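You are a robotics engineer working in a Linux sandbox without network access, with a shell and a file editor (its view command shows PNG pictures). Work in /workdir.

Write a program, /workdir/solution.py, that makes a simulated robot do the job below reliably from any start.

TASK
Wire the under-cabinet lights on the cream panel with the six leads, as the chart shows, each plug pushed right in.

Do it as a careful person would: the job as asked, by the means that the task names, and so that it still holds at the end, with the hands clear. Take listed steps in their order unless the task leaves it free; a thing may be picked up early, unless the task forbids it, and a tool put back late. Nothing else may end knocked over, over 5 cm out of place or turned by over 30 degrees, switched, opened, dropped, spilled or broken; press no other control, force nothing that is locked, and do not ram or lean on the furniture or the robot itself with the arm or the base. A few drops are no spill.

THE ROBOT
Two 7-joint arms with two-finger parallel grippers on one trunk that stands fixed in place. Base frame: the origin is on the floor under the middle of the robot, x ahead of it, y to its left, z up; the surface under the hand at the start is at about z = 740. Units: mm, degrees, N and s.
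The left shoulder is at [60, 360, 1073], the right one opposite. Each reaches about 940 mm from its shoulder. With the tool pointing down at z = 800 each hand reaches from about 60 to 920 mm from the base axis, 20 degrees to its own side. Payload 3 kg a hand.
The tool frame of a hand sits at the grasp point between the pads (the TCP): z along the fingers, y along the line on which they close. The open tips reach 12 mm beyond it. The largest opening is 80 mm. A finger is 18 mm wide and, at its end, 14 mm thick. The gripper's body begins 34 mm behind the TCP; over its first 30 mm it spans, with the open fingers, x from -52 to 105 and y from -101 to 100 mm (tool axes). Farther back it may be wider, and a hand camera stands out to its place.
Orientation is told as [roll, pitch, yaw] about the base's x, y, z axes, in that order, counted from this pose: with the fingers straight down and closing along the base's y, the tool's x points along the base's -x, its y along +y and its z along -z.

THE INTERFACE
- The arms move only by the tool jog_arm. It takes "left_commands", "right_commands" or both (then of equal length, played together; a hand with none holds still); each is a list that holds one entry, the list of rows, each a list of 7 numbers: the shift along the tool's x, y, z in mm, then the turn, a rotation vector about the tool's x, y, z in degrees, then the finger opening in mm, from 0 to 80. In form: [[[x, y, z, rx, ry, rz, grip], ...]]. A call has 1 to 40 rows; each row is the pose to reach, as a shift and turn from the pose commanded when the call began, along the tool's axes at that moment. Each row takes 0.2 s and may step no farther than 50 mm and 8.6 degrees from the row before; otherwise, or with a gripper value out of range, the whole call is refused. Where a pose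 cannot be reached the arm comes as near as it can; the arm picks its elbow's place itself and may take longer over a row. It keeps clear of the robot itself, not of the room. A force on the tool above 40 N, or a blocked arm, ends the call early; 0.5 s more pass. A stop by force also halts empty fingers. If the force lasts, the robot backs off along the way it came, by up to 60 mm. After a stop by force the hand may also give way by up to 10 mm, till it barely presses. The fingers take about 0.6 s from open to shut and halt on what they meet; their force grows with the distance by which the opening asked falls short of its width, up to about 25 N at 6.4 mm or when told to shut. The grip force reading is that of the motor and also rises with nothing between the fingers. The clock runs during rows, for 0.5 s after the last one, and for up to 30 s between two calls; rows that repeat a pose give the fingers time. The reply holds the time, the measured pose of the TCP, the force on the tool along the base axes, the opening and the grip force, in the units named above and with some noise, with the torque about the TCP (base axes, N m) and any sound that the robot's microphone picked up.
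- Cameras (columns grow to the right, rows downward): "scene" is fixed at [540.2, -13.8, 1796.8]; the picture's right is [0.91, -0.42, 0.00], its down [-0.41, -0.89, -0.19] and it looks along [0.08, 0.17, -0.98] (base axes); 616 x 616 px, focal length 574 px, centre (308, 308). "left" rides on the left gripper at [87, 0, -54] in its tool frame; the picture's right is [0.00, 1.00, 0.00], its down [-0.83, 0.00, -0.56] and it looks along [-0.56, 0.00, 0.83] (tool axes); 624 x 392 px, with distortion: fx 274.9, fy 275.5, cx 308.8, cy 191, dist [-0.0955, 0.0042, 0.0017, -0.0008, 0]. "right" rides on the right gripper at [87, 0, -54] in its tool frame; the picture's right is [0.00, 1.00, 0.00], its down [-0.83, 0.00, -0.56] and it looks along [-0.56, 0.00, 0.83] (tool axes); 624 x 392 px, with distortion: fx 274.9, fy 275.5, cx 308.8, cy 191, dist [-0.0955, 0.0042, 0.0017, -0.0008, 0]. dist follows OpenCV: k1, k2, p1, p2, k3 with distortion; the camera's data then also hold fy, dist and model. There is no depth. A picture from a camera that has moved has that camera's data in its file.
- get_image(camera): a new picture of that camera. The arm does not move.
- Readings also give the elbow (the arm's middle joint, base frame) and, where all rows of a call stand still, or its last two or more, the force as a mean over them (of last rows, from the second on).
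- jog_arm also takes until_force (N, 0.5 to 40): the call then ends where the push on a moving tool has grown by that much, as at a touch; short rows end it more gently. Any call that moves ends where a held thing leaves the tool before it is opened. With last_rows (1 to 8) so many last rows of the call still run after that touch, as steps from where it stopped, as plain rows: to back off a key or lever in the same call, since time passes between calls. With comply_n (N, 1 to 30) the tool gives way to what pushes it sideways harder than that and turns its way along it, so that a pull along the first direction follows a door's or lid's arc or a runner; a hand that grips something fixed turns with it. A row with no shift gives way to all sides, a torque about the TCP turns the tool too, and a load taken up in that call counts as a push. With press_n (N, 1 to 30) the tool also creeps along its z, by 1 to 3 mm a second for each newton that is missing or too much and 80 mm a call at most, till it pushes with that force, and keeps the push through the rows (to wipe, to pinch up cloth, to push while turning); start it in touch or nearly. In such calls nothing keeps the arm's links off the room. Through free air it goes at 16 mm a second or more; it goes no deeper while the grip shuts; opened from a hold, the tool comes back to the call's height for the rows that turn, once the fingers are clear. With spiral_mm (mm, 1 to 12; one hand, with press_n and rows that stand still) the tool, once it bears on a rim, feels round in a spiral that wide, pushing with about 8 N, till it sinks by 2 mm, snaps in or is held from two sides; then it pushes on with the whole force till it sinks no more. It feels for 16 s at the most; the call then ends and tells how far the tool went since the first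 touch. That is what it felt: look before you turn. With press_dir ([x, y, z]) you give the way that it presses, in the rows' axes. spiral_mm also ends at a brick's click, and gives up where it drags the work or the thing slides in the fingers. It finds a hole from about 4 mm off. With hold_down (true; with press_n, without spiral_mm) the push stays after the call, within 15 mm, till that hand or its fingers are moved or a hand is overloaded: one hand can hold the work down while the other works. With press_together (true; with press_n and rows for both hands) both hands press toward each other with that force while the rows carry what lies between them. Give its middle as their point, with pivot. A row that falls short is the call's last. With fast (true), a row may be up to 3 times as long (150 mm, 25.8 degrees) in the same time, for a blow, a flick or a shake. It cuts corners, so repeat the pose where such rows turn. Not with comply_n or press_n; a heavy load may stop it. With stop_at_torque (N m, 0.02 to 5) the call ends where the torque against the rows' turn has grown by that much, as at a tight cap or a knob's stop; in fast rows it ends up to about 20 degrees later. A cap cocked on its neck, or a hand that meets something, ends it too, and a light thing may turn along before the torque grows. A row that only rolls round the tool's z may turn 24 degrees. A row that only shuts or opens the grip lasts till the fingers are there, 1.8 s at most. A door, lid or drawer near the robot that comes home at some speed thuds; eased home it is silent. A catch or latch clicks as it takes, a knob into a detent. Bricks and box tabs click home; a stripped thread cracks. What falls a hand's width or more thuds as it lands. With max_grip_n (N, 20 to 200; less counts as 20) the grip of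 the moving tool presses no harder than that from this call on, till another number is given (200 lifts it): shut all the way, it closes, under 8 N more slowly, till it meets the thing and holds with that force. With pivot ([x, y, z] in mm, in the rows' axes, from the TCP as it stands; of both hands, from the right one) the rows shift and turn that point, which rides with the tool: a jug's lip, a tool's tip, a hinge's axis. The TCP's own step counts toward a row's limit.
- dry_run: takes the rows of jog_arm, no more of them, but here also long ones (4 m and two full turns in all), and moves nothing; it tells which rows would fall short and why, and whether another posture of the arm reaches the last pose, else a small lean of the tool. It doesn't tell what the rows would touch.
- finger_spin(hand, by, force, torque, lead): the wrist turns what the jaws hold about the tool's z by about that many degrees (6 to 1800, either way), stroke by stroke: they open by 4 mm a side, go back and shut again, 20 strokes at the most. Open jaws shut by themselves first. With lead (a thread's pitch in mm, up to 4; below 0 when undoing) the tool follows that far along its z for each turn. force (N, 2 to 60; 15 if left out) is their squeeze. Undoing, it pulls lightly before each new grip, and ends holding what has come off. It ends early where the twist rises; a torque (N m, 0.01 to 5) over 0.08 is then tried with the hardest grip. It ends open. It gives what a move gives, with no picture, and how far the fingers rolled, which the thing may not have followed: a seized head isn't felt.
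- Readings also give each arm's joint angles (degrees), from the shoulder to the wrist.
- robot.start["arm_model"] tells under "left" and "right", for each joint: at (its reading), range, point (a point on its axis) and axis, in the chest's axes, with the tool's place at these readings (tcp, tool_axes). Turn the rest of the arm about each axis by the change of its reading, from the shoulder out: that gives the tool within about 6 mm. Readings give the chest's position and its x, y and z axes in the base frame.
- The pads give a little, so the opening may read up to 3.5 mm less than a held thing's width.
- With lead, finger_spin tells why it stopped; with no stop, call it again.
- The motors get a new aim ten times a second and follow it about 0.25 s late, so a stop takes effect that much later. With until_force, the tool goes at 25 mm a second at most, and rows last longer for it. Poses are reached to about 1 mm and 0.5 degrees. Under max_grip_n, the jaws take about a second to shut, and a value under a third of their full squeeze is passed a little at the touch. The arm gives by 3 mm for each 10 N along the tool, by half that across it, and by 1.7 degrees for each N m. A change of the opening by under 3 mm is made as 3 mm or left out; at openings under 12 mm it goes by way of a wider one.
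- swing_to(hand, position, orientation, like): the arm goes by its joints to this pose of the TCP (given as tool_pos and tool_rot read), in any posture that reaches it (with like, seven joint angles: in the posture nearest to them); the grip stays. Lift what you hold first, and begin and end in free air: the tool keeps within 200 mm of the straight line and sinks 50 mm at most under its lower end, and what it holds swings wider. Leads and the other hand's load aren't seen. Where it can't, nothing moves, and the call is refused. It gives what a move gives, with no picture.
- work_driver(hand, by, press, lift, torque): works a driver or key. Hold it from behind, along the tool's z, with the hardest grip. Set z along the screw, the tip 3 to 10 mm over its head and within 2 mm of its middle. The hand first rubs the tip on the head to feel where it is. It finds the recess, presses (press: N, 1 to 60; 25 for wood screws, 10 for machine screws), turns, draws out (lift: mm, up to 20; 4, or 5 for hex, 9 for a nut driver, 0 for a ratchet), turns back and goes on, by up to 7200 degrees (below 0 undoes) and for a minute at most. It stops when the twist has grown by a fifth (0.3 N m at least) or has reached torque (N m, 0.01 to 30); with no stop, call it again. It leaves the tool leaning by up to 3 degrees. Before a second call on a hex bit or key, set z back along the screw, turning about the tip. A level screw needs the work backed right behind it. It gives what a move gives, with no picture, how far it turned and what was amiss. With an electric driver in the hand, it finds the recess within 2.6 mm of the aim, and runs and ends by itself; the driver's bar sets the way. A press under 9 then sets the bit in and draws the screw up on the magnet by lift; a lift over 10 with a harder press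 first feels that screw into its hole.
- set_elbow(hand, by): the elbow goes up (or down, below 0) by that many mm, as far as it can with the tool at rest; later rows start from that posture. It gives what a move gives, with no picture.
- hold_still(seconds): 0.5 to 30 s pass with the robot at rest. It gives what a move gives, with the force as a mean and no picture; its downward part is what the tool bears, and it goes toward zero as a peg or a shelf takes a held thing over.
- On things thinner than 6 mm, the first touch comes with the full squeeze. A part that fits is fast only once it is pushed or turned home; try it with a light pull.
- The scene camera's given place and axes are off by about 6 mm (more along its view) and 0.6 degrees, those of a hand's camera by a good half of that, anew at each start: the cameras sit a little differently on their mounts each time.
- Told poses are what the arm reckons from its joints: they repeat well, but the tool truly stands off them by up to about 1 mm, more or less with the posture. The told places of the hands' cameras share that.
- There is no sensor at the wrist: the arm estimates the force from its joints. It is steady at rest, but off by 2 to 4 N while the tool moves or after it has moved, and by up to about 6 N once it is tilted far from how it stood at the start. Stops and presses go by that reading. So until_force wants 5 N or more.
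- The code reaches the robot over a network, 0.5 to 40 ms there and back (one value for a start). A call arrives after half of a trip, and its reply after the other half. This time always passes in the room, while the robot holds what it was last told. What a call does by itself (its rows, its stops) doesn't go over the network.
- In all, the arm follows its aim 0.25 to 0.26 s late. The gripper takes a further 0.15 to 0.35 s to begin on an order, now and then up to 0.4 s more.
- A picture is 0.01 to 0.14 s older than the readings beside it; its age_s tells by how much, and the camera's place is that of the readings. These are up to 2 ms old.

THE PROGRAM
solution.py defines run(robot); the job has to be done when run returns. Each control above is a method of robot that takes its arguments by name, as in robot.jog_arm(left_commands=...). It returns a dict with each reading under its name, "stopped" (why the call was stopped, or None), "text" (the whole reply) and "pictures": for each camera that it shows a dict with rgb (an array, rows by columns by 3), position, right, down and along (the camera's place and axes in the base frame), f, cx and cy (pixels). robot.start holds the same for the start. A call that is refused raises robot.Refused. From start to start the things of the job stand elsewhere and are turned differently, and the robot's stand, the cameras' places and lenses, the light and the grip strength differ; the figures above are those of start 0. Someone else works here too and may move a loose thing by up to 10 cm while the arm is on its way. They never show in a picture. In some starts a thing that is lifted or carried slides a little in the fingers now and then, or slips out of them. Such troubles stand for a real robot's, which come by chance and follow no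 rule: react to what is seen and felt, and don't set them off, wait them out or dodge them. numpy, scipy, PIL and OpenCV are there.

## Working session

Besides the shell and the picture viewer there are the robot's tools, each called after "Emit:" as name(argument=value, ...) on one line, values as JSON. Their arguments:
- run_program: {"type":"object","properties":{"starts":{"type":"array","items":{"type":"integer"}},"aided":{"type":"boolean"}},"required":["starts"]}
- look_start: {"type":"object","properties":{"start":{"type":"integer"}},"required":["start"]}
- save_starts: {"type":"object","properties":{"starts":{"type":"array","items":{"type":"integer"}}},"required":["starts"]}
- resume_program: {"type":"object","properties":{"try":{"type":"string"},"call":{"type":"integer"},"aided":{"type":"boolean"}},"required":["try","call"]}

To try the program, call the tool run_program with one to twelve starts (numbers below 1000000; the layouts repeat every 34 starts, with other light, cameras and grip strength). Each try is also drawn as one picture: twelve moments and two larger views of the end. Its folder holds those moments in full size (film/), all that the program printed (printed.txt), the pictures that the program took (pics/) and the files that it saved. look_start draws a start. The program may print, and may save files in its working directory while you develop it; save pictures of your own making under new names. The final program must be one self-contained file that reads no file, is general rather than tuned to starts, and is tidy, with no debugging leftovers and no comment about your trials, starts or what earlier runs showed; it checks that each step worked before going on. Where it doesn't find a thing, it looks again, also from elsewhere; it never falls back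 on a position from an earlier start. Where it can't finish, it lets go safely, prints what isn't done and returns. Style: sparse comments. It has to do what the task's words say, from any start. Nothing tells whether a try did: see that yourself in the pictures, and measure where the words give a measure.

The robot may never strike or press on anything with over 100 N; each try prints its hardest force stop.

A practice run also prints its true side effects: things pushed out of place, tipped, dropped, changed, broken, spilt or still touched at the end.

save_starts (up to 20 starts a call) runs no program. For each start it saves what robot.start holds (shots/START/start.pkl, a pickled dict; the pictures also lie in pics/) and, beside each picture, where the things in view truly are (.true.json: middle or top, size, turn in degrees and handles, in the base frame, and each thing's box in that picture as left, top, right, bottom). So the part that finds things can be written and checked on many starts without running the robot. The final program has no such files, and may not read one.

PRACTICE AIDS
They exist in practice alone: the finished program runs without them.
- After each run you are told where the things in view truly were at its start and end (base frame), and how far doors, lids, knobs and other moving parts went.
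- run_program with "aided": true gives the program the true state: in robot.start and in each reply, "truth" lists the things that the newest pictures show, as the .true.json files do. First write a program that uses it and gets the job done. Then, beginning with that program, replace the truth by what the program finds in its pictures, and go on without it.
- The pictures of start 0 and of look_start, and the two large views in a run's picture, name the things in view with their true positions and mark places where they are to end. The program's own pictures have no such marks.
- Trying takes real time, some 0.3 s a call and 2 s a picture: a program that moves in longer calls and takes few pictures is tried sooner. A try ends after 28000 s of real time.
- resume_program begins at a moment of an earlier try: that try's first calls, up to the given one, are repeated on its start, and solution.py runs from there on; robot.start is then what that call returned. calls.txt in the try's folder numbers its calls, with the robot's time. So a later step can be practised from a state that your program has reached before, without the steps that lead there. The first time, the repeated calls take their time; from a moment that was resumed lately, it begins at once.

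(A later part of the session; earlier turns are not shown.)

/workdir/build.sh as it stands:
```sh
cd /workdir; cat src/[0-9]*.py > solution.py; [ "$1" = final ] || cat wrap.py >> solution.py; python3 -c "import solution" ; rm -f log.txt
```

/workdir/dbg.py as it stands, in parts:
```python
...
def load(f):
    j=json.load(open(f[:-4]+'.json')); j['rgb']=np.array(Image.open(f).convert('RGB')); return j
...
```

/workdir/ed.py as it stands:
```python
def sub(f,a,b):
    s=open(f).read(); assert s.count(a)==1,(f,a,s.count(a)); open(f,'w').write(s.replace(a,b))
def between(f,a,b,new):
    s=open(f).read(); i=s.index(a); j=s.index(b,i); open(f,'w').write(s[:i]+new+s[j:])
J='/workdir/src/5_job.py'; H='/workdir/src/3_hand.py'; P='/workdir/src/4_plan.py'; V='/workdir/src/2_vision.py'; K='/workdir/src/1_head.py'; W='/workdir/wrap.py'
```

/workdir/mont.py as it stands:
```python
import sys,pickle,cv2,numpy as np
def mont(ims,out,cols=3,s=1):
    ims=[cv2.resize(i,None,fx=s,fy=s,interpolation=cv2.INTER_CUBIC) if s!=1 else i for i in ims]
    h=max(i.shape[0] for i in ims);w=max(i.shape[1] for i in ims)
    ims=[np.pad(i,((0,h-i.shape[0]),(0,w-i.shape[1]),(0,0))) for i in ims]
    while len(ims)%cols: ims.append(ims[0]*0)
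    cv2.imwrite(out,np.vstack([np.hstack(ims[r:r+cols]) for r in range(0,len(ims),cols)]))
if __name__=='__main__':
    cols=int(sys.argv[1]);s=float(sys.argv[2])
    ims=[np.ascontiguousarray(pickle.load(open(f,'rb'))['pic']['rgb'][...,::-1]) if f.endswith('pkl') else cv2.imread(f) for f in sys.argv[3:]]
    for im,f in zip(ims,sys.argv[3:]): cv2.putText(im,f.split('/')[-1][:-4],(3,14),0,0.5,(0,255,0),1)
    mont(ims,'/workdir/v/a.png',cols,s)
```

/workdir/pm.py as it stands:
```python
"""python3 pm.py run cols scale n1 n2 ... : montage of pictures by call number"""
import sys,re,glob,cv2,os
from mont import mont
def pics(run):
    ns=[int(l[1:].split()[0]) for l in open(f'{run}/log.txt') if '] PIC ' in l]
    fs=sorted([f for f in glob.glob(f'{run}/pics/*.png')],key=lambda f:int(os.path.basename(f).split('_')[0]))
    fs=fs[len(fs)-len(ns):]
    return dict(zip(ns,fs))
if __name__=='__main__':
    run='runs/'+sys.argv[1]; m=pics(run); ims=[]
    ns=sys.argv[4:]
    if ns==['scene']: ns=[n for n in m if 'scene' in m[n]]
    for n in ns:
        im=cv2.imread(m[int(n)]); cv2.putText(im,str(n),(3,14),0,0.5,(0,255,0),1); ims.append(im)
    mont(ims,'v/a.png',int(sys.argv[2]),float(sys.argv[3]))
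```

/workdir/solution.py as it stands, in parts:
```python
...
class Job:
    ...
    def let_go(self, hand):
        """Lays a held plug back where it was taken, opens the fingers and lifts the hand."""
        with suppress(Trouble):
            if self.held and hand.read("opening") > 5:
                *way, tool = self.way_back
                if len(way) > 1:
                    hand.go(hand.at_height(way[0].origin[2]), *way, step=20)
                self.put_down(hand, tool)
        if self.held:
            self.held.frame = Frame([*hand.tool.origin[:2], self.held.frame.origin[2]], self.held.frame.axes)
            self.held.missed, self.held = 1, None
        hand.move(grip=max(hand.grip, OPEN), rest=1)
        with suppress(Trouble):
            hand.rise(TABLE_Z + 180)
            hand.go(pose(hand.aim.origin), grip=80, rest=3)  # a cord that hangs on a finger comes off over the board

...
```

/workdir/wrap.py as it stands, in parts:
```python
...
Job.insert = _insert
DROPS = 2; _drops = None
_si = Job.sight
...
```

View /workdir/v/a.png

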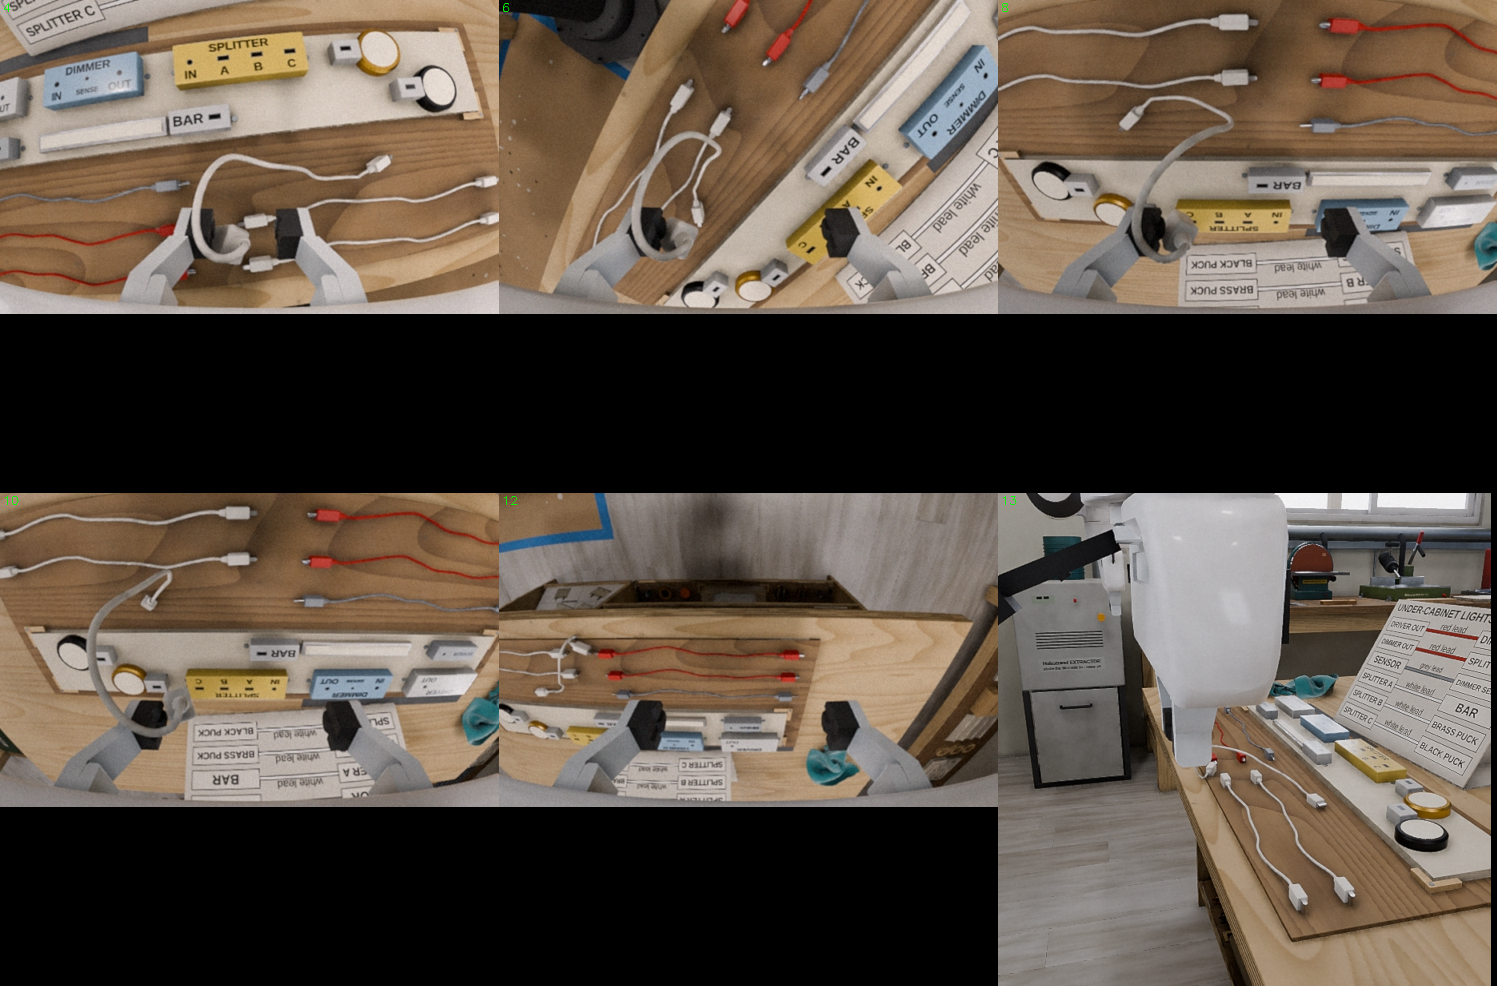

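```bash
cd /workdir && python3 - <<'E'
from ed import *
sub(J,'  # a cord that hangs on a finger comes off over the board','')
E
sed -i 's/^DROPS = 2/DROPS = 0/' wrap.py; sh build.sh final; grep -c "practice" solution.py; awk 'length>130{print FNR": "$0}' solution.py; cp solution.py keep_043.py; sed -n '/def insert/,/def trail/p' solution.py
```

```text
0
    def insert(self, hand, plug, hold, socket, tries):
        hold = self.check_hold(hand, plug, hold)
        cost, lean = self.best_lean(hand, plug, hold, socket, self.obstacles(plug))
        if cost == np.inf:
            raise Trouble("no room to insert the plug as it is held")
        hover = seated(hold, socket_at(self.panel, socket), lean).shifted(75 * UP)
        stage = Frame(self.panel.place([-125, *self.panel.local(hover.origin)[1:]]), hover.axes)
        hand.go(hand.aim.shifted(30 * UP), stage, step=25)
        self.way_back.insert(0, stage)
        if self.board_moved():
            raise Trouble("the board has been moved")
        if not self.sight(hand, hover.shifted(-75 * UP)) and socket not in self.unseen:
            self.unseen.add(socket)
            raise Trouble("the socket is not where it was")
        self.trail(plug.mate, hover.origin)
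        # A miss toward the lean puts the load under the pads, where it does not cock the plug.
        seat = seated(hold, socket_at(self.panel, socket) + BIAS[tries % len(BIAS)] * heading(lean), lean)
        if not self.push_home(hand, seat, lean, NOSE[plug.colour]):
            hand.ease()
            off = hand.tool.origin - seat.origin
            slipped = off[2] < -1 and length(off[:2]) < 7
            if not (slipped and tries > 1) and hand.move(hand.aim.shifted(25 * UP), step=1.5, until_force=12):
                raise Trouble("the plug did not go in")
        plug.socket, plug.frame, self.held = socket, hand.tool @ hold, None
        self.jammed.add(socket)
        if self.press(hand, seat, socket):
            self.jammed.remove(socket)
        self.withdraw(hand, socket)
        if socket in self.jammed:
            self.inspect()

    def withdraw(self, hand, socket):
        """Draws the fingers back and up. A cord that hooks on one is given slack and pulled inward, off the pad's ledge."""
        low = hand.aim.nudged([0, 0, -35, 0, 0, 0])
        along = unit(socket_at(self.panel, PARTNER[socket]) - socket_at(self.panel, socket))
        hand.go(low, step=15)
        for by in (70, 0, 110, 35, 70, 0):
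            if hand.move(hand.drawn_in(hand.at_height(self.level(175))), until_force=7):
                return
            upright = pose(low.origin + by * along + 15 * UP, yaw=hand.numbers(low)[5])
            hand.go(hand.at_height(upright.origin[2]), upright, step=15, grip=80, rest=3)

    def trail(self, plug, point):
```

Emit:
run_program(starts=[200,201,202,203,204,205,206,207,208,209])

```text
start 200: the program ran to its end; ended at 1021 s after 638 calls; force stops 0; side effects: none; picture: runs/043_start200/film.png
truly, at the start (base frame, mm): red supply lead middle [570.0, 345.0, 749.0]; red supply plug middle [570.0, 511.0, 754.0], turned -75.0 degrees; red supply plug middle [570.0, 179.0, 754.0], turned -52.0 degrees; red supply lead middle [622.0, 345.0, 749.0]; red supply plug middle [622.0, 511.0, 754.0], turned -75.0 degrees; red supply plug middle [622.0, 179.0, 754.0], turned -53.0 degrees; grey sensor lead middle [674.0, 345.0, 749.0]; grey sensor plug middle [674.0, 513.0, 754.0], turned -79.0 degrees; grey sensor plug middle [674.0, 177.0, 754.0], turned -57.0 degrees; white lamp lead middle [570.0, -85.0, 749.0]; white lamp plug middle [570.0, 80.0, 754.0], turned -71.0 degrees; white lamp plug middle [570.0, -250.0, 754.0], turned -59.0 degrees; white lamp lead middle [622.0, -85.0, 749.0]; white lamp plug middle [622.0, 80.0, 754.0], turned -71.0 degrees; white lamp plug middle [622.0, -250.0, 754.0], turned -59.0 degrees; white lamp lead middle [674.0, -85.0, 749.0]
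truly, at the end (base frame, mm): red supply lead middle [833.0, 341.0, 875.0]; red supply plug middle [815.0, 401.0, 790.0], turned -60.0 degrees; red supply plug middle [815.0, 309.0, 790.0], turned -180.0 degrees; red supply lead middle [826.0, 153.0, 827.0]; red supply plug middle [815.0, 136.0, 790.0], turned -1.0 degrees; red supply plug middle [815.0, 223.0, 790.0], turned -104.0 degrees; grey sensor lead middle [790.0, 333.0, 874.0]; grey sensor plug middle [745.0, 401.0, 788.0], turned -75.0 degrees; grey sensor plug middle [815.0, 266.0, 788.0], turned -180.0 degrees; white lamp lead middle [774.0, 53.0, 847.0]; white lamp plug middle [815.0, 96.0, 791.0], turned -89.0 degrees; white lamp plug middle [745.0, 113.0, 791.0], turned 89.0 degrees; white lamp lead middle [826.0, -12.0, 875.0]; white lamp plug middle [815.0, 56.0, 791.0], turned -88.0 degrees; white lamp plug middle [813.0, -55.0, 791.0], turned -90.0 degrees; white lamp lead middle [790.0, -69.0, 869.0]

start 201: the program ran to its end; ended at 976 s after 641 calls; force stops 0; side effects: none; picture: runs/043_start201/film.png
truly, at the start (base frame, mm): red supply lead middle [570.0, 345.0, 749.0]; red supply plug middle [570.0, 511.0, 754.0], turned -75.0 degrees; red supply plug middle [570.0, 179.0, 754.0], turned -52.0 degrees; red supply lead middle [622.0, 345.0, 749.0]; red supply plug middle [622.0, 511.0, 754.0], turned -75.0 degrees; red supply plug middle [622.0, 179.0, 754.0], turned -53.0 degrees; grey sensor lead middle [674.0, 345.0, 749.0]; grey sensor plug middle [674.0, 513.0, 754.0], turned -79.0 degrees; grey sensor plug middle [674.0, 177.0, 754.0], turned -57.0 degrees; white lamp lead middle [570.0, -85.0, 749.0]; white lamp plug middle [570.0, 80.0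, 754.0], turned -71.0 degrees; white lamp plug middle [570.0, -250.0, 754.0], turned -59.0 degrees; white lamp lead middle [622.0, -85.0, 749.0]; white lamp plug middle [622.0, 80.0, 754.0], turned -71.0 degrees; white lamp plug middle [622.0, -250.0, 754.0], turned -59.0 degrees; white lamp lead middle [674.0, -85.0, 749.0]
truly, at the end (base frame, mm): red supply lead middle [833.0, 341.0, 876.0]; red supply plug middle [816.0, 400.0, 790.0], turned -59.0 degrees; red supply plug middle [816.0, 308.0, 790.0], turned -179.0 degrees; red supply lead middle [826.0, 154.0, 828.0]; red supply plug middle [816.0, 135.0, 790.0], turned -1.0 degrees; red supply plug middle [816.0, 222.0, 790.0], turned -105.0 degrees; grey sensor lead middle [791.0, 333.0, 874.0]; grey sensor plug middle [746.0, 400.0, 788.0], turned -74.0 degrees; grey sensor plug middle [816.0, 265.0, 788.0], turned -179.0 degrees; white lamp lead middle [774.0, 52.0, 847.0]; white lamp plug middle [816.0, 95.0, 791.0], turned -88.0 degrees; white lamp plug middle [745.0, 112.0, 791.0], turned 88.0 degrees; white lamp lead middle [824.0, -13.0, 875.0]; white lamp plug middle [815.0, 56.0, 791.0], turned -89.0 degrees; white lamp plug middle [813.0, -55.0, 791.0], turned -90.0 degrees; white lamp lead middle [789.0, -70.0, 869.0]
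DIMMER SENSE: the plug is no longer where it was

start 202: the program ran to its end; ended at 964 s after 617 calls; force stops 0; side effects: none; picture: runs/043_start202/film.png
truly, at the start (base frame, mm): red supply lead middle [570.0, 345.0, 749.0]; red supply plug middle [570.0, 511.0, 754.0], turned -75.0 degrees; red supply plug middle [570.0, 179.0, 754.0], turned -52.0 degrees; red supply lead middle [622.0, 345.0, 749.0]; red supply plug middle [622.0, 511.0, 754.0], turned -75.0 degrees; red supply plug middle [622.0, 179.0, 754.0], turned -53.0 degrees; grey sensor lead middle [674.0, 345.0, 749.0]; grey sensor plug middle [674.0, 513.0, 754.0], turned -79.0 degrees; grey sensor plug middle [674.0, 177.0, 754.0], turned -57.0 degrees; white lamp lead middle [570.0, -85.0, 749.0]; white lamp plug middle [570.0, 80.0, 754.0], turned -71.0 degrees; white lamp plug middle [570.0, -250.0, 754.0], turned -59.0 degrees; white lamp lead middle [622.0, -85.0, 749.0]; white lamp plug middle [622.0, 80.0, 754.0], turned -71.0 degrees; white lamp plug middle [622.0, -250.0, 754.0], turned -59.0 degrees; white lamp lead middle [674.0, -85.0, 749.0]
truly, at the end (base frame, mm): red supply lead middle [831.0, 342.0, 876.0]; red supply plug middle [815.0, 400.0, 790.0], turned -60.0 degrees; red supply plug middle [815.0, 308.0, 790.0], turned 180.0 degrees; red supply lead middle [825.0, 154.0, 828.0]; red supply plug middle [815.0, 135.0, 790.0], turned 0.0 degrees; red supply plug middle [815.0, 222.0, 790.0], turned -105.0 degrees; grey sensor lead middle [790.0, 333.0, 874.0]; grey sensor plug middle [745.0, 400.0, 788.0], turned -74.0 degrees; grey sensor plug middle [815.0, 265.0, 788.0], turned 179.0 degrees; white lamp lead middle [772.0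, 52.0, 846.0]; white lamp plug middle [815.0, 95.0, 791.0], turned -89.0 degrees; white lamp plug middle [745.0, 112.0, 791.0], turned 89.0 degrees; white lamp lead middle [821.0, -13.0, 876.0]; white lamp plug middle [815.0, 56.0, 791.0], turned -89.0 degrees; white lamp plug middle [813.0, -55.0, 791.0], turned -91.0 degrees; white lamp lead middle [788.0, -69.0, 869.0]

start 203: the program ran to its end; ended at 1007 s after 629 calls; force stops 0; side effects: none; picture: runs/043_start203/film.png
truly, at the start (base frame, mm): red supply lead middle [570.0, 345.0, 749.0]; red supply plug middle [570.0, 511.0, 754.0], turned -75.0 degrees; red supply plug middle [570.0, 179.0, 754.0], turned -53.0 degrees; red supply lead middle [622.0, 345.0, 749.0]; red supply plug middle [622.0, 511.0, 754.0], turned -75.0 degrees; red supply plug middle [622.0, 179.0, 754.0], turned -53.0 degrees; grey sensor lead middle [674.0, 345.0, 749.0]; grey sensor plug middle [674.0, 513.0, 754.0], turned -79.0 degrees; grey sensor plug middle [674.0, 177.0, 754.0], turned -57.0 degrees; white lamp lead middle [570.0, -85.0, 749.0]; white lamp plug middle [570.0, 80.0, 754.0], turned -71.0 degrees; white lamp plug middle [570.0, -251.0, 754.0], turned -59.0 degrees; white lamp lead middle [622.0, -85.0, 749.0]; white lamp plug middle [622.0, 80.0, 754.0], turned -71.0 degrees; white lamp plug middle [622.0, -251.0, 754.0], turned -59.0 degrees; white lamp lead middle [674.0, -85.0, 749.0]
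truly, at the end (base frame, mm): red supply lead middle [830.0, 340.0, 876.0]; red supply plug middle [815.0, 400.0, 790.0], turned -74.0 degrees; red supply plug middle [814.0, 308.0, 790.0], turned 180.0 degrees; red supply lead middle [825.0, 153.0, 828.0]; red supply plug middle [814.0, 135.0, 790.0], turned -1.0 degrees; red supply plug middle [814.0, 222.0, 790.0], turned -106.0 degrees; grey sensor lead middle [790.0, 333.0, 874.0]; grey sensor plug middle [745.0, 400.0, 788.0], turned -74.0 degrees; grey sensor plug middle [814.0, 265.0, 788.0], turned 180.0 degrees; white lamp lead middle [771.0, 52.0, 846.0]; white lamp plug middle [814.0, 95.0, 791.0], turned -89.0 degrees; white lamp plug middle [744.0, 112.0, 791.0], turned 89.0 degrees; white lamp lead middle [822.0, -13.0, 875.0]; white lamp plug middle [814.0, 56.0, 791.0], turned -89.0 degrees; white lamp plug middle [812.0, -56.0, 791.0], turned -91.0 degrees; white lamp lead middle [787.0, -70.0, 869.0]

start 204: the program ran to its end; ended at 972 s after 615 calls; force stops 0; side effects: none; picture: runs/043_start204/film.png
truly, at the start (base frame, mm): red supply lead middle [570.0, 345.0, 749.0]; red supply plug middle [570.0, 511.0, 754.0], turned -75.0 degrees; red supply plug middle [570.0, 179.0, 754.0], turned -53.0 degrees; red supply lead middle [622.0, 345.0, 749.0]; red supply plug middle [622.0, 511.0, 754.0], turned -75.0 degrees; red supply plug middle [622.0, 179.0, 754.0], turned -53.0 degrees; grey sensor lead middle [674.0, 345.0, 749.0]; grey sensor plug middle [674.0, 513.0, 754.0], turned -79.0 degrees; grey sensor plug middle [674.0, 177.0, 754.0], turned -57.0 degrees; white lamp lead middle [570.0, -85.0, 749.0]; white lamp plug middle [570.0, 80.0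, 754.0], turned -71.0 degrees; white lamp plug middle [570.0, -251.0, 754.0], turned -59.0 degrees; white lamp lead middle [622.0, -85.0, 749.0]; white lamp plug middle [622.0, 80.0, 754.0], turned -71.0 degrees; white lamp plug middle [622.0, -251.0, 754.0], turned -59.0 degrees; white lamp lead middle [674.0, -85.0, 749.0]
truly, at the end (base frame, mm): red supply lead middle [827.0, 342.0, 876.0]; red supply plug middle [809.0, 400.0, 790.0], turned -59.0 degrees; red supply plug middle [810.0, 308.0, 790.0], turned 180.0 degrees; red supply lead middle [822.0, 154.0, 828.0]; red supply plug middle [811.0, 135.0, 790.0], turned -1.0 degrees; red supply plug middle [810.0, 222.0, 790.0], turned -104.0 degrees; grey sensor lead middle [783.0, 333.0, 874.0]; grey sensor plug middle [739.0, 399.0, 788.0], turned -74.0 degrees; grey sensor plug middle [810.0, 265.0, 788.0], turned -180.0 degrees; white lamp lead middle [770.0, 52.0, 847.0]; white lamp plug middle [811.0, 95.0, 791.0], turned -89.0 degrees; white lamp plug middle [741.0, 111.0, 791.0], turned 89.0 degrees; white lamp lead middle [820.0, -13.0, 876.0]; white lamp plug middle [812.0, 55.0, 791.0], turned -88.0 degrees; white lamp plug middle [810.0, -56.0, 791.0], turned -90.0 degrees; white lamp lead middle [786.0, -70.0, 869.0]

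start 205: the program ran to its end; ended at 919 s after 599 calls; force stops 0; side effects: none; picture: runs/043_start205/film.png
truly, at the start (base frame, mm): red supply lead middle [570.0, 345.0, 749.0]; red supply plug middle [570.0, 511.0, 754.0], turned -75.0 degrees; red supply plug middle [570.0, 179.0, 754.0], turned -53.0 degrees; red supply lead middle [622.0, 345.0, 749.0]; red supply plug middle [622.0, 511.0, 754.0], turned -75.0 degrees; red supply plug middle [622.0, 179.0, 754.0], turned -53.0 degrees; grey sensor lead middle [674.0, 345.0, 749.0]; grey sensor plug middle [674.0, 513.0, 754.0], turned -79.0 degrees; grey sensor plug middle [674.0, 177.0, 754.0], turned -57.0 degrees; white lamp lead middle [570.0, -85.0, 749.0]; white lamp plug middle [570.0, 80.0, 754.0], turned -71.0 degrees; white lamp plug middle [570.0, -251.0, 754.0], turned -59.0 degrees; white lamp lead middle [622.0, -85.0, 749.0]; white lamp plug middle [622.0, 80.0, 754.0], turned -71.0 degrees; white lamp plug middle [622.0, -251.0, 754.0], turned -59.0 degrees; white lamp lead middle [674.0, -85.0, 749.0]
truly, at the end (base frame, mm): red supply lead middle [833.0, 341.0, 876.0]; red supply plug middle [816.0, 400.0, 790.0], turned -60.0 degrees; red supply plug middle [815.0, 308.0, 790.0], turned -180.0 degrees; red supply lead middle [825.0, 152.0, 828.0]; red supply plug middle [815.0, 135.0, 790.0], turned -1.0 degrees; red supply plug middle [815.0, 222.0, 790.0], turned -106.0 degrees; grey sensor lead middle [792.0, 332.0, 873.0]; grey sensor plug middle [746.0, 400.0, 788.0], turned -75.0 degrees; grey sensor plug middle [815.0, 265.0, 788.0], turned -180.0 degrees; white lamp lead middle [774.0, 52.0, 847.0]; white lamp plug middle [815.0,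 95.0, 791.0], turned -89.0 degrees; white lamp plug middle [745.0, 112.0, 791.0], turned 89.0 degrees; white lamp lead middle [825.0, -13.0, 875.0]; white lamp plug middle [814.0, 55.0, 791.0], turned -89.0 degrees; white lamp plug middle [812.0, -55.0, 791.0], turned -91.0 degrees; white lamp lead middle [788.0, -71.0, 868.0]

start 206: the program ran to its end; ended at 1013 s after 645 calls; force stops 0; side effects: none; picture: runs/043_start206/film.png
truly, at the start (base frame, mm): red supply lead middle [570.0, 345.0, 749.0]; red supply plug middle [570.0, 511.0, 754.0], turned -75.0 degrees; red supply plug middle [570.0, 179.0, 754.0], turned -52.0 degrees; red supply lead middle [622.0, 345.0, 749.0]; red supply plug middle [622.0, 511.0, 754.0], turned -75.0 degrees; red supply plug middle [622.0, 179.0, 754.0], turned -53.0 degrees; grey sensor lead middle [674.0, 345.0, 749.0]; grey sensor plug middle [674.0, 513.0, 754.0], turned -79.0 degrees; grey sensor plug middle [674.0, 177.0, 754.0], turned -57.0 degrees; white lamp lead middle [570.0, -85.0, 749.0]; white lamp plug middle [570.0, 80.0, 754.0], turned -71.0 degrees; white lamp plug middle [570.0, -250.0, 754.0], turned -59.0 degrees; white lamp lead middle [622.0, -85.0, 749.0]; white lamp plug middle [622.0, 80.0, 754.0], turned -71.0 degrees; white lamp plug middle [622.0, -250.0, 754.0], turned -59.0 degrees; white lamp lead middle [674.0, -85.0, 749.0]
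truly, at the end (base frame, mm): red supply lead middle [831.0, 340.0, 875.0]; red supply plug middle [813.0, 399.0, 790.0], turned -59.0 degrees; red supply plug middle [813.0, 307.0, 790.0], turned 179.0 degrees; red supply lead middle [824.0, 152.0, 827.0]; red supply plug middle [813.0, 134.0, 790.0], turned -2.0 degrees; red supply plug middle [813.0, 221.0, 790.0], turned -105.0 degrees; grey sensor lead middle [789.0, 332.0, 874.0]; grey sensor plug middle [743.0, 399.0, 788.0], turned -74.0 degrees; grey sensor plug middle [813.0, 264.0, 788.0], turned 180.0 degrees; white lamp lead middle [771.0, 51.0, 846.0]; white lamp plug middle [813.0, 94.0, 791.0], turned -89.0 degrees; white lamp plug middle [743.0, 111.0, 791.0], turned 89.0 degrees; white lamp lead middle [822.0, -15.0, 875.0]; white lamp plug middle [813.0, 54.0, 791.0], turned -88.0 degrees; white lamp plug middle [811.0, -57.0, 791.0], turned -91.0 degrees; white lamp lead middle [788.0, -71.0, 869.0]
BLACK PUCK: the board has been moved
BLACK PUCK: the board has been moved

start 207: the program ran to its end; ended at 960 s after 600 calls; force stops 0; side effects: none; picture: runs/043_start207/film.png
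truly, at the start (base frame, mm): red supply lead middle [570.0, 345.0, 749.0]; red supply plug middle [570.0, 511.0, 754.0], turned -75.0 degrees; red supply plug middle [570.0, 179.0, 754.0], turned -52.0 degrees; red supply lead middle [622.0, 345.0, 749.0]; red supply plug middle [622.0, 511.0, 754.0], turned -75.0 degrees; red supply plug middle [622.0, 179.0, 754.0], turned -53.0 degrees; grey sensor lead middle [674.0, 345.0, 749.0]; grey sensor plug middle [674.0, 513.0, 754.0], turned -79.0 degrees; grey sensor plug middle [674.0, 177.0, 754.0], turned -57.0 degrees; white lamp lead middle [570.0, -85.0, 749.0]; white lamp plug middle [570.0, 80.0, 754.0], turned -71.0 degrees; white lamp plug middle [570.0, -250.0, 754.0], turned -59.0 degrees; white lamp lead middle [622.0, -85.0, 749.0]; white lamp plug middle [622.0, 80.0, 754.0], turned -71.0 degrees; white lamp plug middle [622.0, -250.0, 754.0], turned -59.0 degrees; white lamp lead middle [674.0, -85.0, 749.0]
truly, at the end (base frame, mm): red supply lead middle [832.0, 340.0, 875.0]; red supply plug middle [813.0, 400.0, 790.0], turned -59.0 degrees; red supply plug middle [813.0, 307.0, 790.0], turned -180.0 degrees; red supply lead middle [825.0, 153.0, 828.0]; red supply plug middle [814.0, 134.0, 790.0], turned 0.0 degrees; red supply plug middle [814.0, 222.0, 790.0], turned -104.0 degrees; grey sensor lead middle [787.0, 333.0, 874.0]; grey sensor plug middle [743.0, 399.0, 788.0], turned -74.0 degrees; grey sensor plug middle [813.0, 265.0, 788.0], turned -180.0 degrees; white lamp lead middle [771.0, 51.0, 846.0]; white lamp plug middle [814.0, 94.0, 791.0], turned -89.0 degrees; white lamp plug middle [744.0, 111.0, 791.0], turned 88.0 degrees; white lamp lead middle [821.0, -14.0, 876.0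]; white lamp plug middle [814.0, 55.0, 791.0], turned -88.0 degrees; white lamp plug middle [812.0, -56.0, 791.0], turned -91.0 degrees; white lamp lead middle [787.0, -71.0, 869.0]

start 208: the program ran to its end; ended at 1026 s after 656 calls; force stops 0; side effects: none; picture: runs/043_start208/film.png
truly, at the start (base frame, mm): red supply lead middle [570.0, 395.0, 749.0]; red supply plug middle [570.0, 561.0, 754.0], turned -75.0 degrees; red supply plug middle [570.0, 229.0, 754.0], turned -52.0 degrees; red supply lead middle [622.0, 395.0, 749.0]; red supply plug middle [622.0, 561.0, 754.0], turned -75.0 degrees; red supply plug middle [622.0, 229.0, 754.0], turned -53.0 degrees; grey sensor lead middle [674.0, 395.0, 749.0]; grey sensor plug middle [674.0, 563.0, 754.0], turned -79.0 degrees; grey sensor plug middle [674.0, 227.0, 754.0], turned -57.0 degrees; white lamp lead middle [570.0, -35.0, 749.0]; white lamp plug middle [570.0, 130.0, 754.0], turned -71.0 degrees; white lamp plug middle [570.0, -200.0, 754.0], turned -59.0 degrees; white lamp lead middle [622.0, -35.0, 749.0]; white lamp plug middle [622.0, 130.0, 754.0], turned -71.0 degrees; white lamp plug middle [622.0, -200.0, 754.0], turned -59.0 degrees; white lamp lead middle [674.0, -35.0, 749.0]
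truly, at the end (base frame, mm): red supply lead middle [832.0, 391.0, 875.0]; red supply plug middle [814.0, 450.0, 790.0], turned -60.0 degrees; red supply plug middle [814.0, 358.0, 790.0], turned -180.0 degrees; red supply lead middle [825.0, 204.0, 827.0]; red supply plug middle [814.0, 185.0, 790.0], turned -1.0 degrees; red supply plug middle [814.0, 272.0, 790.0], turned -105.0 degrees; grey sensor lead middle [789.0, 383.0, 874.0]; grey sensor plug middle [744.0, 450.0, 788.0], turned -74.0 degrees; grey sensor plug middle [814.0, 315.0, 788.0], turned -180.0 degrees; white lamp lead middle [772.0, 103.0, 848.0]; white lamp plug middle [814.0, 145.0, 791.0], turned -89.0 degrees; white lamp plug middle [744.0, 162.0, 791.0], turned 89.0 degrees; white lamp lead middle [814.0, 34.0, 875.0]; white lamp plug middle [814.0, 106.0, 791.0], turned -89.0 degrees; white lamp plug middle [812.0, -5.0, 791.0], turned -90.0 degrees; white lamp lead middle [786.0, -19.0, 870.0]
BRASS PUCK: the plug is no longer where it was
BRASS PUCK: the plug is no longer where it was

start 209: the program ran to its end; ended at 954 s after 600 calls; force stops 0; side effects: none; picture: runs/043_start209/film.png
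truly, at the start (base frame, mm): red supply lead middle [570.0, 345.0, 749.0]; red supply plug middle [570.0, 511.0, 754.0], turned -75.0 degrees; red supply plug middle [570.0, 179.0, 754.0], turned -52.0 degrees; red supply lead middle [622.0, 345.0, 749.0]; red supply plug middle [622.0, 511.0, 754.0], turned -75.0 degrees; red supply plug middle [622.0, 179.0, 754.0], turned -53.0 degrees; grey sensor lead middle [674.0, 345.0, 749.0]; grey sensor plug middle [674.0, 513.0, 754.0], turned -79.0 degrees; grey sensor plug middle [674.0, 177.0, 754.0], turned -57.0 degrees; white lamp lead middle [570.0, -85.0, 749.0]; white lamp plug middle [570.0, 80.0, 754.0], turned -71.0 degrees; white lamp plug middle [570.0, -250.0, 754.0], turned -59.0 degrees; white lamp lead middle [622.0, -85.0, 749.0]; white lamp plug middle [622.0, 80.0, 754.0], turned -71.0 degrees; white lamp plug middle [622.0, -250.0, 754.0], turned -59.0 degrees; white lamp lead middle [674.0, -85.0, 749.0]
truly, at the end (base frame, mm): red supply lead middle [833.0, 342.0, 876.0]; red supply plug middle [816.0, 401.0, 790.0], turned -59.0 degrees; red supply plug middle [816.0, 308.0, 790.0], turned -179.0 degrees; red supply lead middle [826.0, 154.0, 828.0]; red supply plug middle [816.0, 135.0, 790.0], turned -1.0 degrees; red supply plug middle [816.0, 223.0, 790.0], turned -105.0 degrees; grey sensor lead middle [791.0, 333.0, 874.0]; grey sensor plug middle [746.0, 401.0, 788.0], turned -74.0 degrees; grey sensor plug middle [816.0, 266.0, 788.0], turned -180.0 degrees; white lamp lead middle [775.0, 54.0, 849.0]; white lamp plug middle [816.0, 95.0, 791.0], turned -89.0 degrees; white lamp plug middle [745.0, 113.0, 791.0], turned 88.0 degrees; white lamp lead middle [822.0, -13.0, 876.0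]; white lamp plug middle [815.0, 56.0, 791.0], turned -88.0 degrees; white lamp plug middle [813.0, -55.0, 791.0], turned -91.0 degrees; white lamp lead middle [789.0, -69.0, 869.0]
```

```bash
cd /workdir && cmp solution.py keep_043.py && cmp solution.py runs/043_start200/solution.py && cat > endchk.py <<'E'
from dbg import *
from mont import mont
ims=[]
for run in sorted(glob.glob(f'runs/{sys.argv[1]}_start*')):
    fs=sorted(glob.glob(run+'/pics/*.png'),key=lambda f:int(f.split('/')[-1].split('_')[0]))
    f=[f for f in fs if 'right' in f][-1]; im=cv2.imread(f)[40:300,90:560].copy()
    cv2.putText(im,run[-3:],(3,16),0,0.6,(0,255,0),2); ims.append(im)
mont(ims,'v/a.png',3,1.2)
E
python3 endchk.py 043
```

```text
(no output)
```

View /workdir/v/a.png

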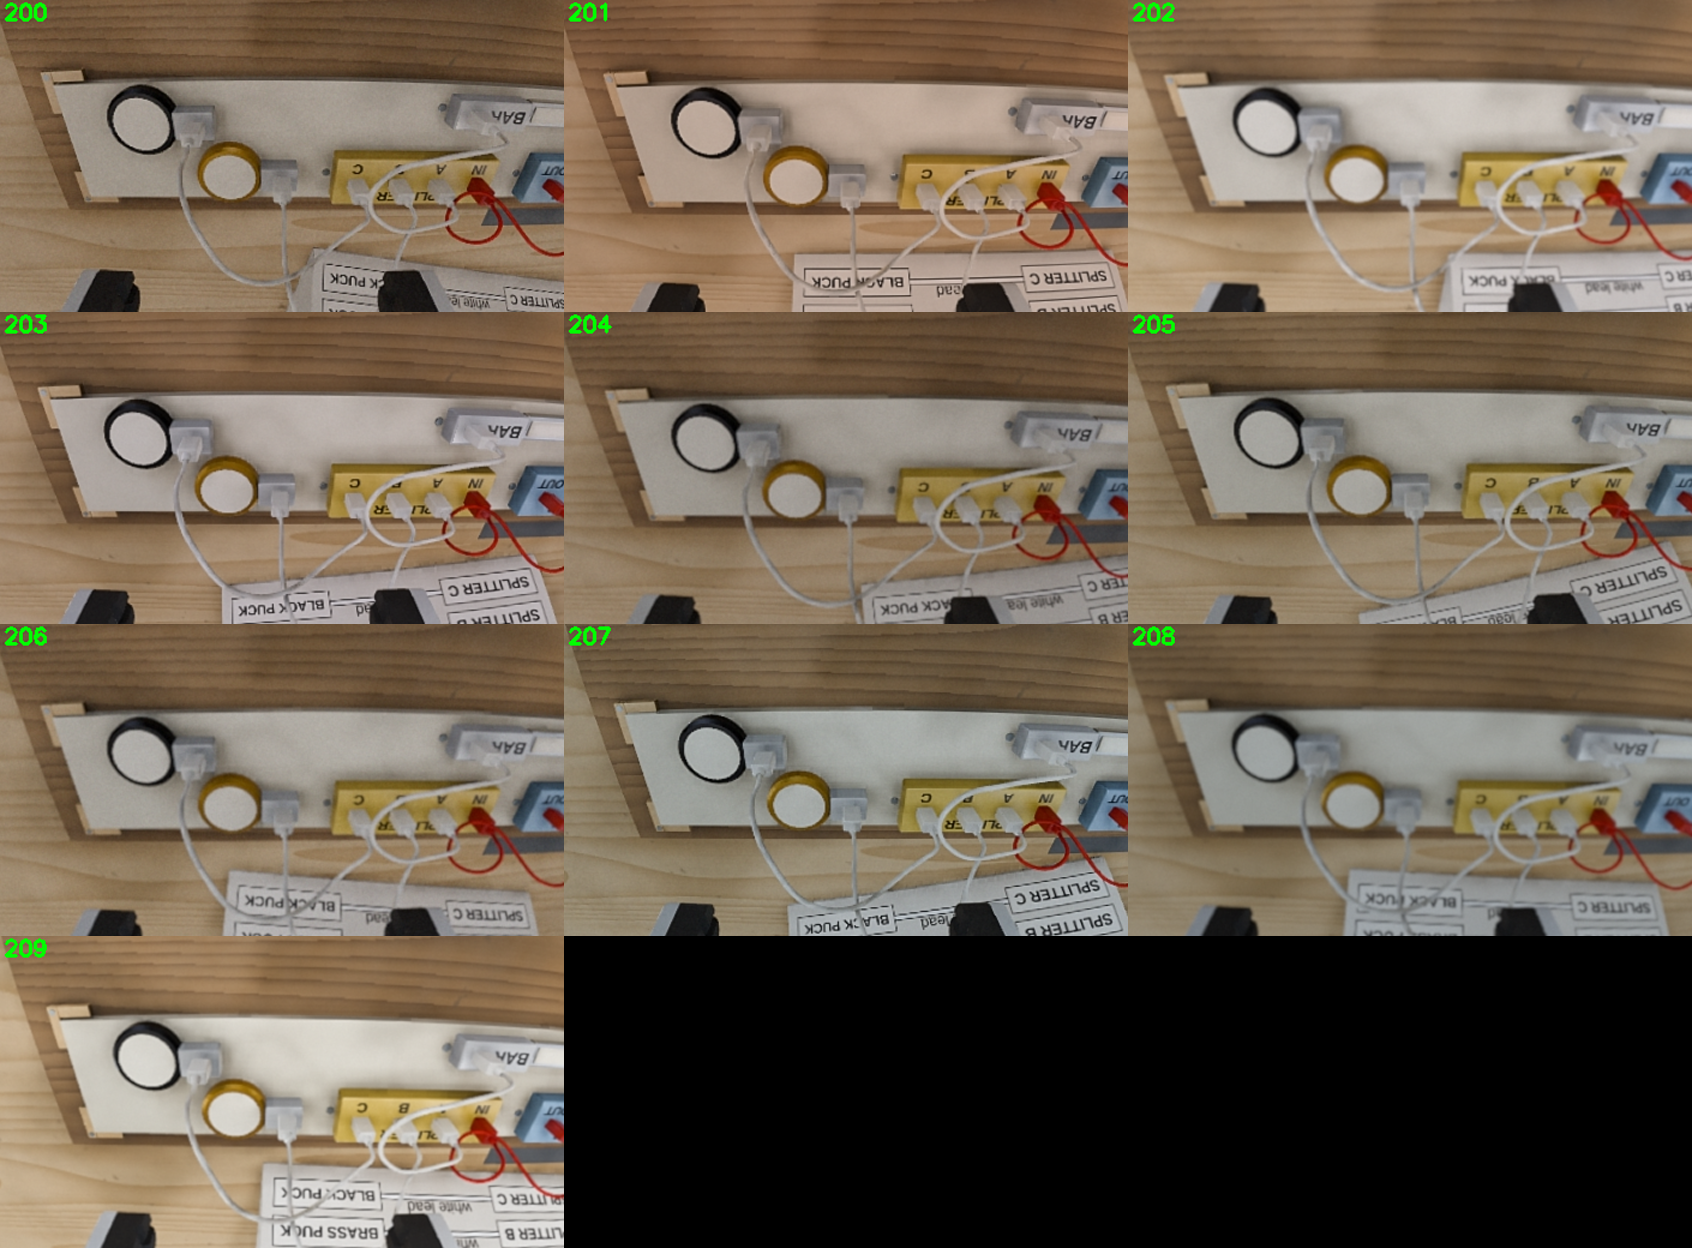

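View /workdir/runs/043_start206/film.png

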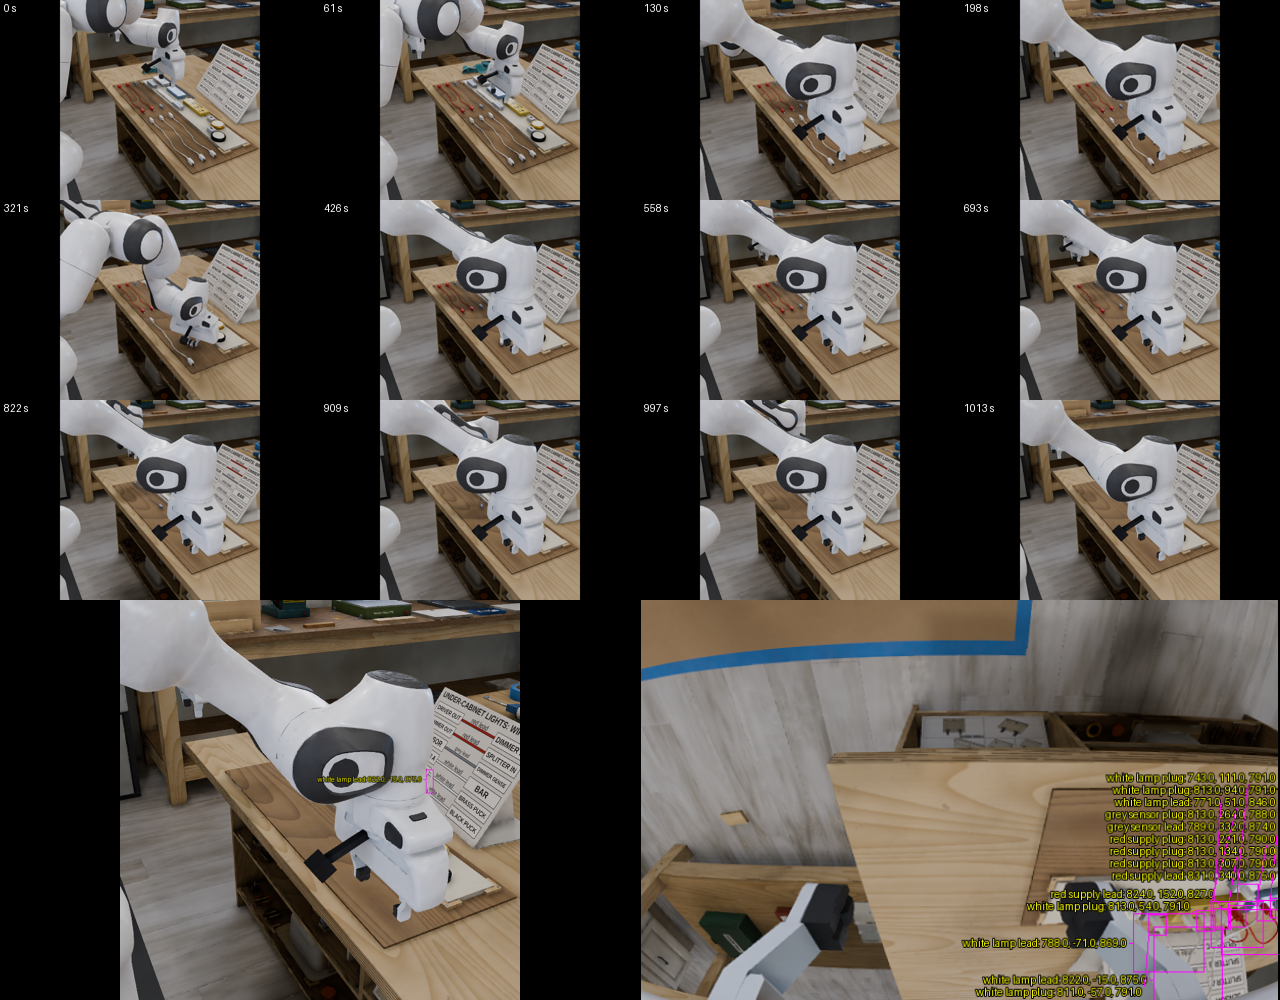

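```bash
cd /workdir && cat > charts.py <<'E'
import glob,json,cv2,numpy as np,re
from mont import mont
best={}
for run in sorted(glob.glob('runs/0[234]*_start*')):
    s=int(run.split('start')[1]); key=s%34
    js=[f for f in glob.glob(run+'/pics/*left.json')]
    c=[]
    for f in js:
        j=json.load(open(f)); p,a=j['position'],j['along']
        if a[0]>0.9 and p[0]>660 and p[2]>810 and 200<p[1]<340: c.append((p[2],f))
    if c: best[key]=(s,max(c)[1])
print(len(best), [k for k in range(34) if k not in best], [best[k][0] for k in sorted(best)])
ims=[]
for k in sorted(best):
    s,f=best[k]; im=cv2.rotate(cv2.imread(f[:-4]+'png'),cv2.ROTATE_180)[70:370,130:600].copy()
    cv2.putText(im,str(s),(3,18),0,0.7,(0,255,0),2); ims.append(im)
mont(ims[:18],'v/a.png',4,0.95); mont(ims[18:],'v/b.png',4,0.95)
E
python3 charts.py
```

```text
34 [] [204, 205, 206, 207, 208, 209, 108, 109, 110, 111, 112, 113, 114, 115, 116, 117, 118, 119, 120, 121, 122, 123, 124, 125, 126, 25, 26, 27, 28, 29, 200, 201, 202, 203]
```

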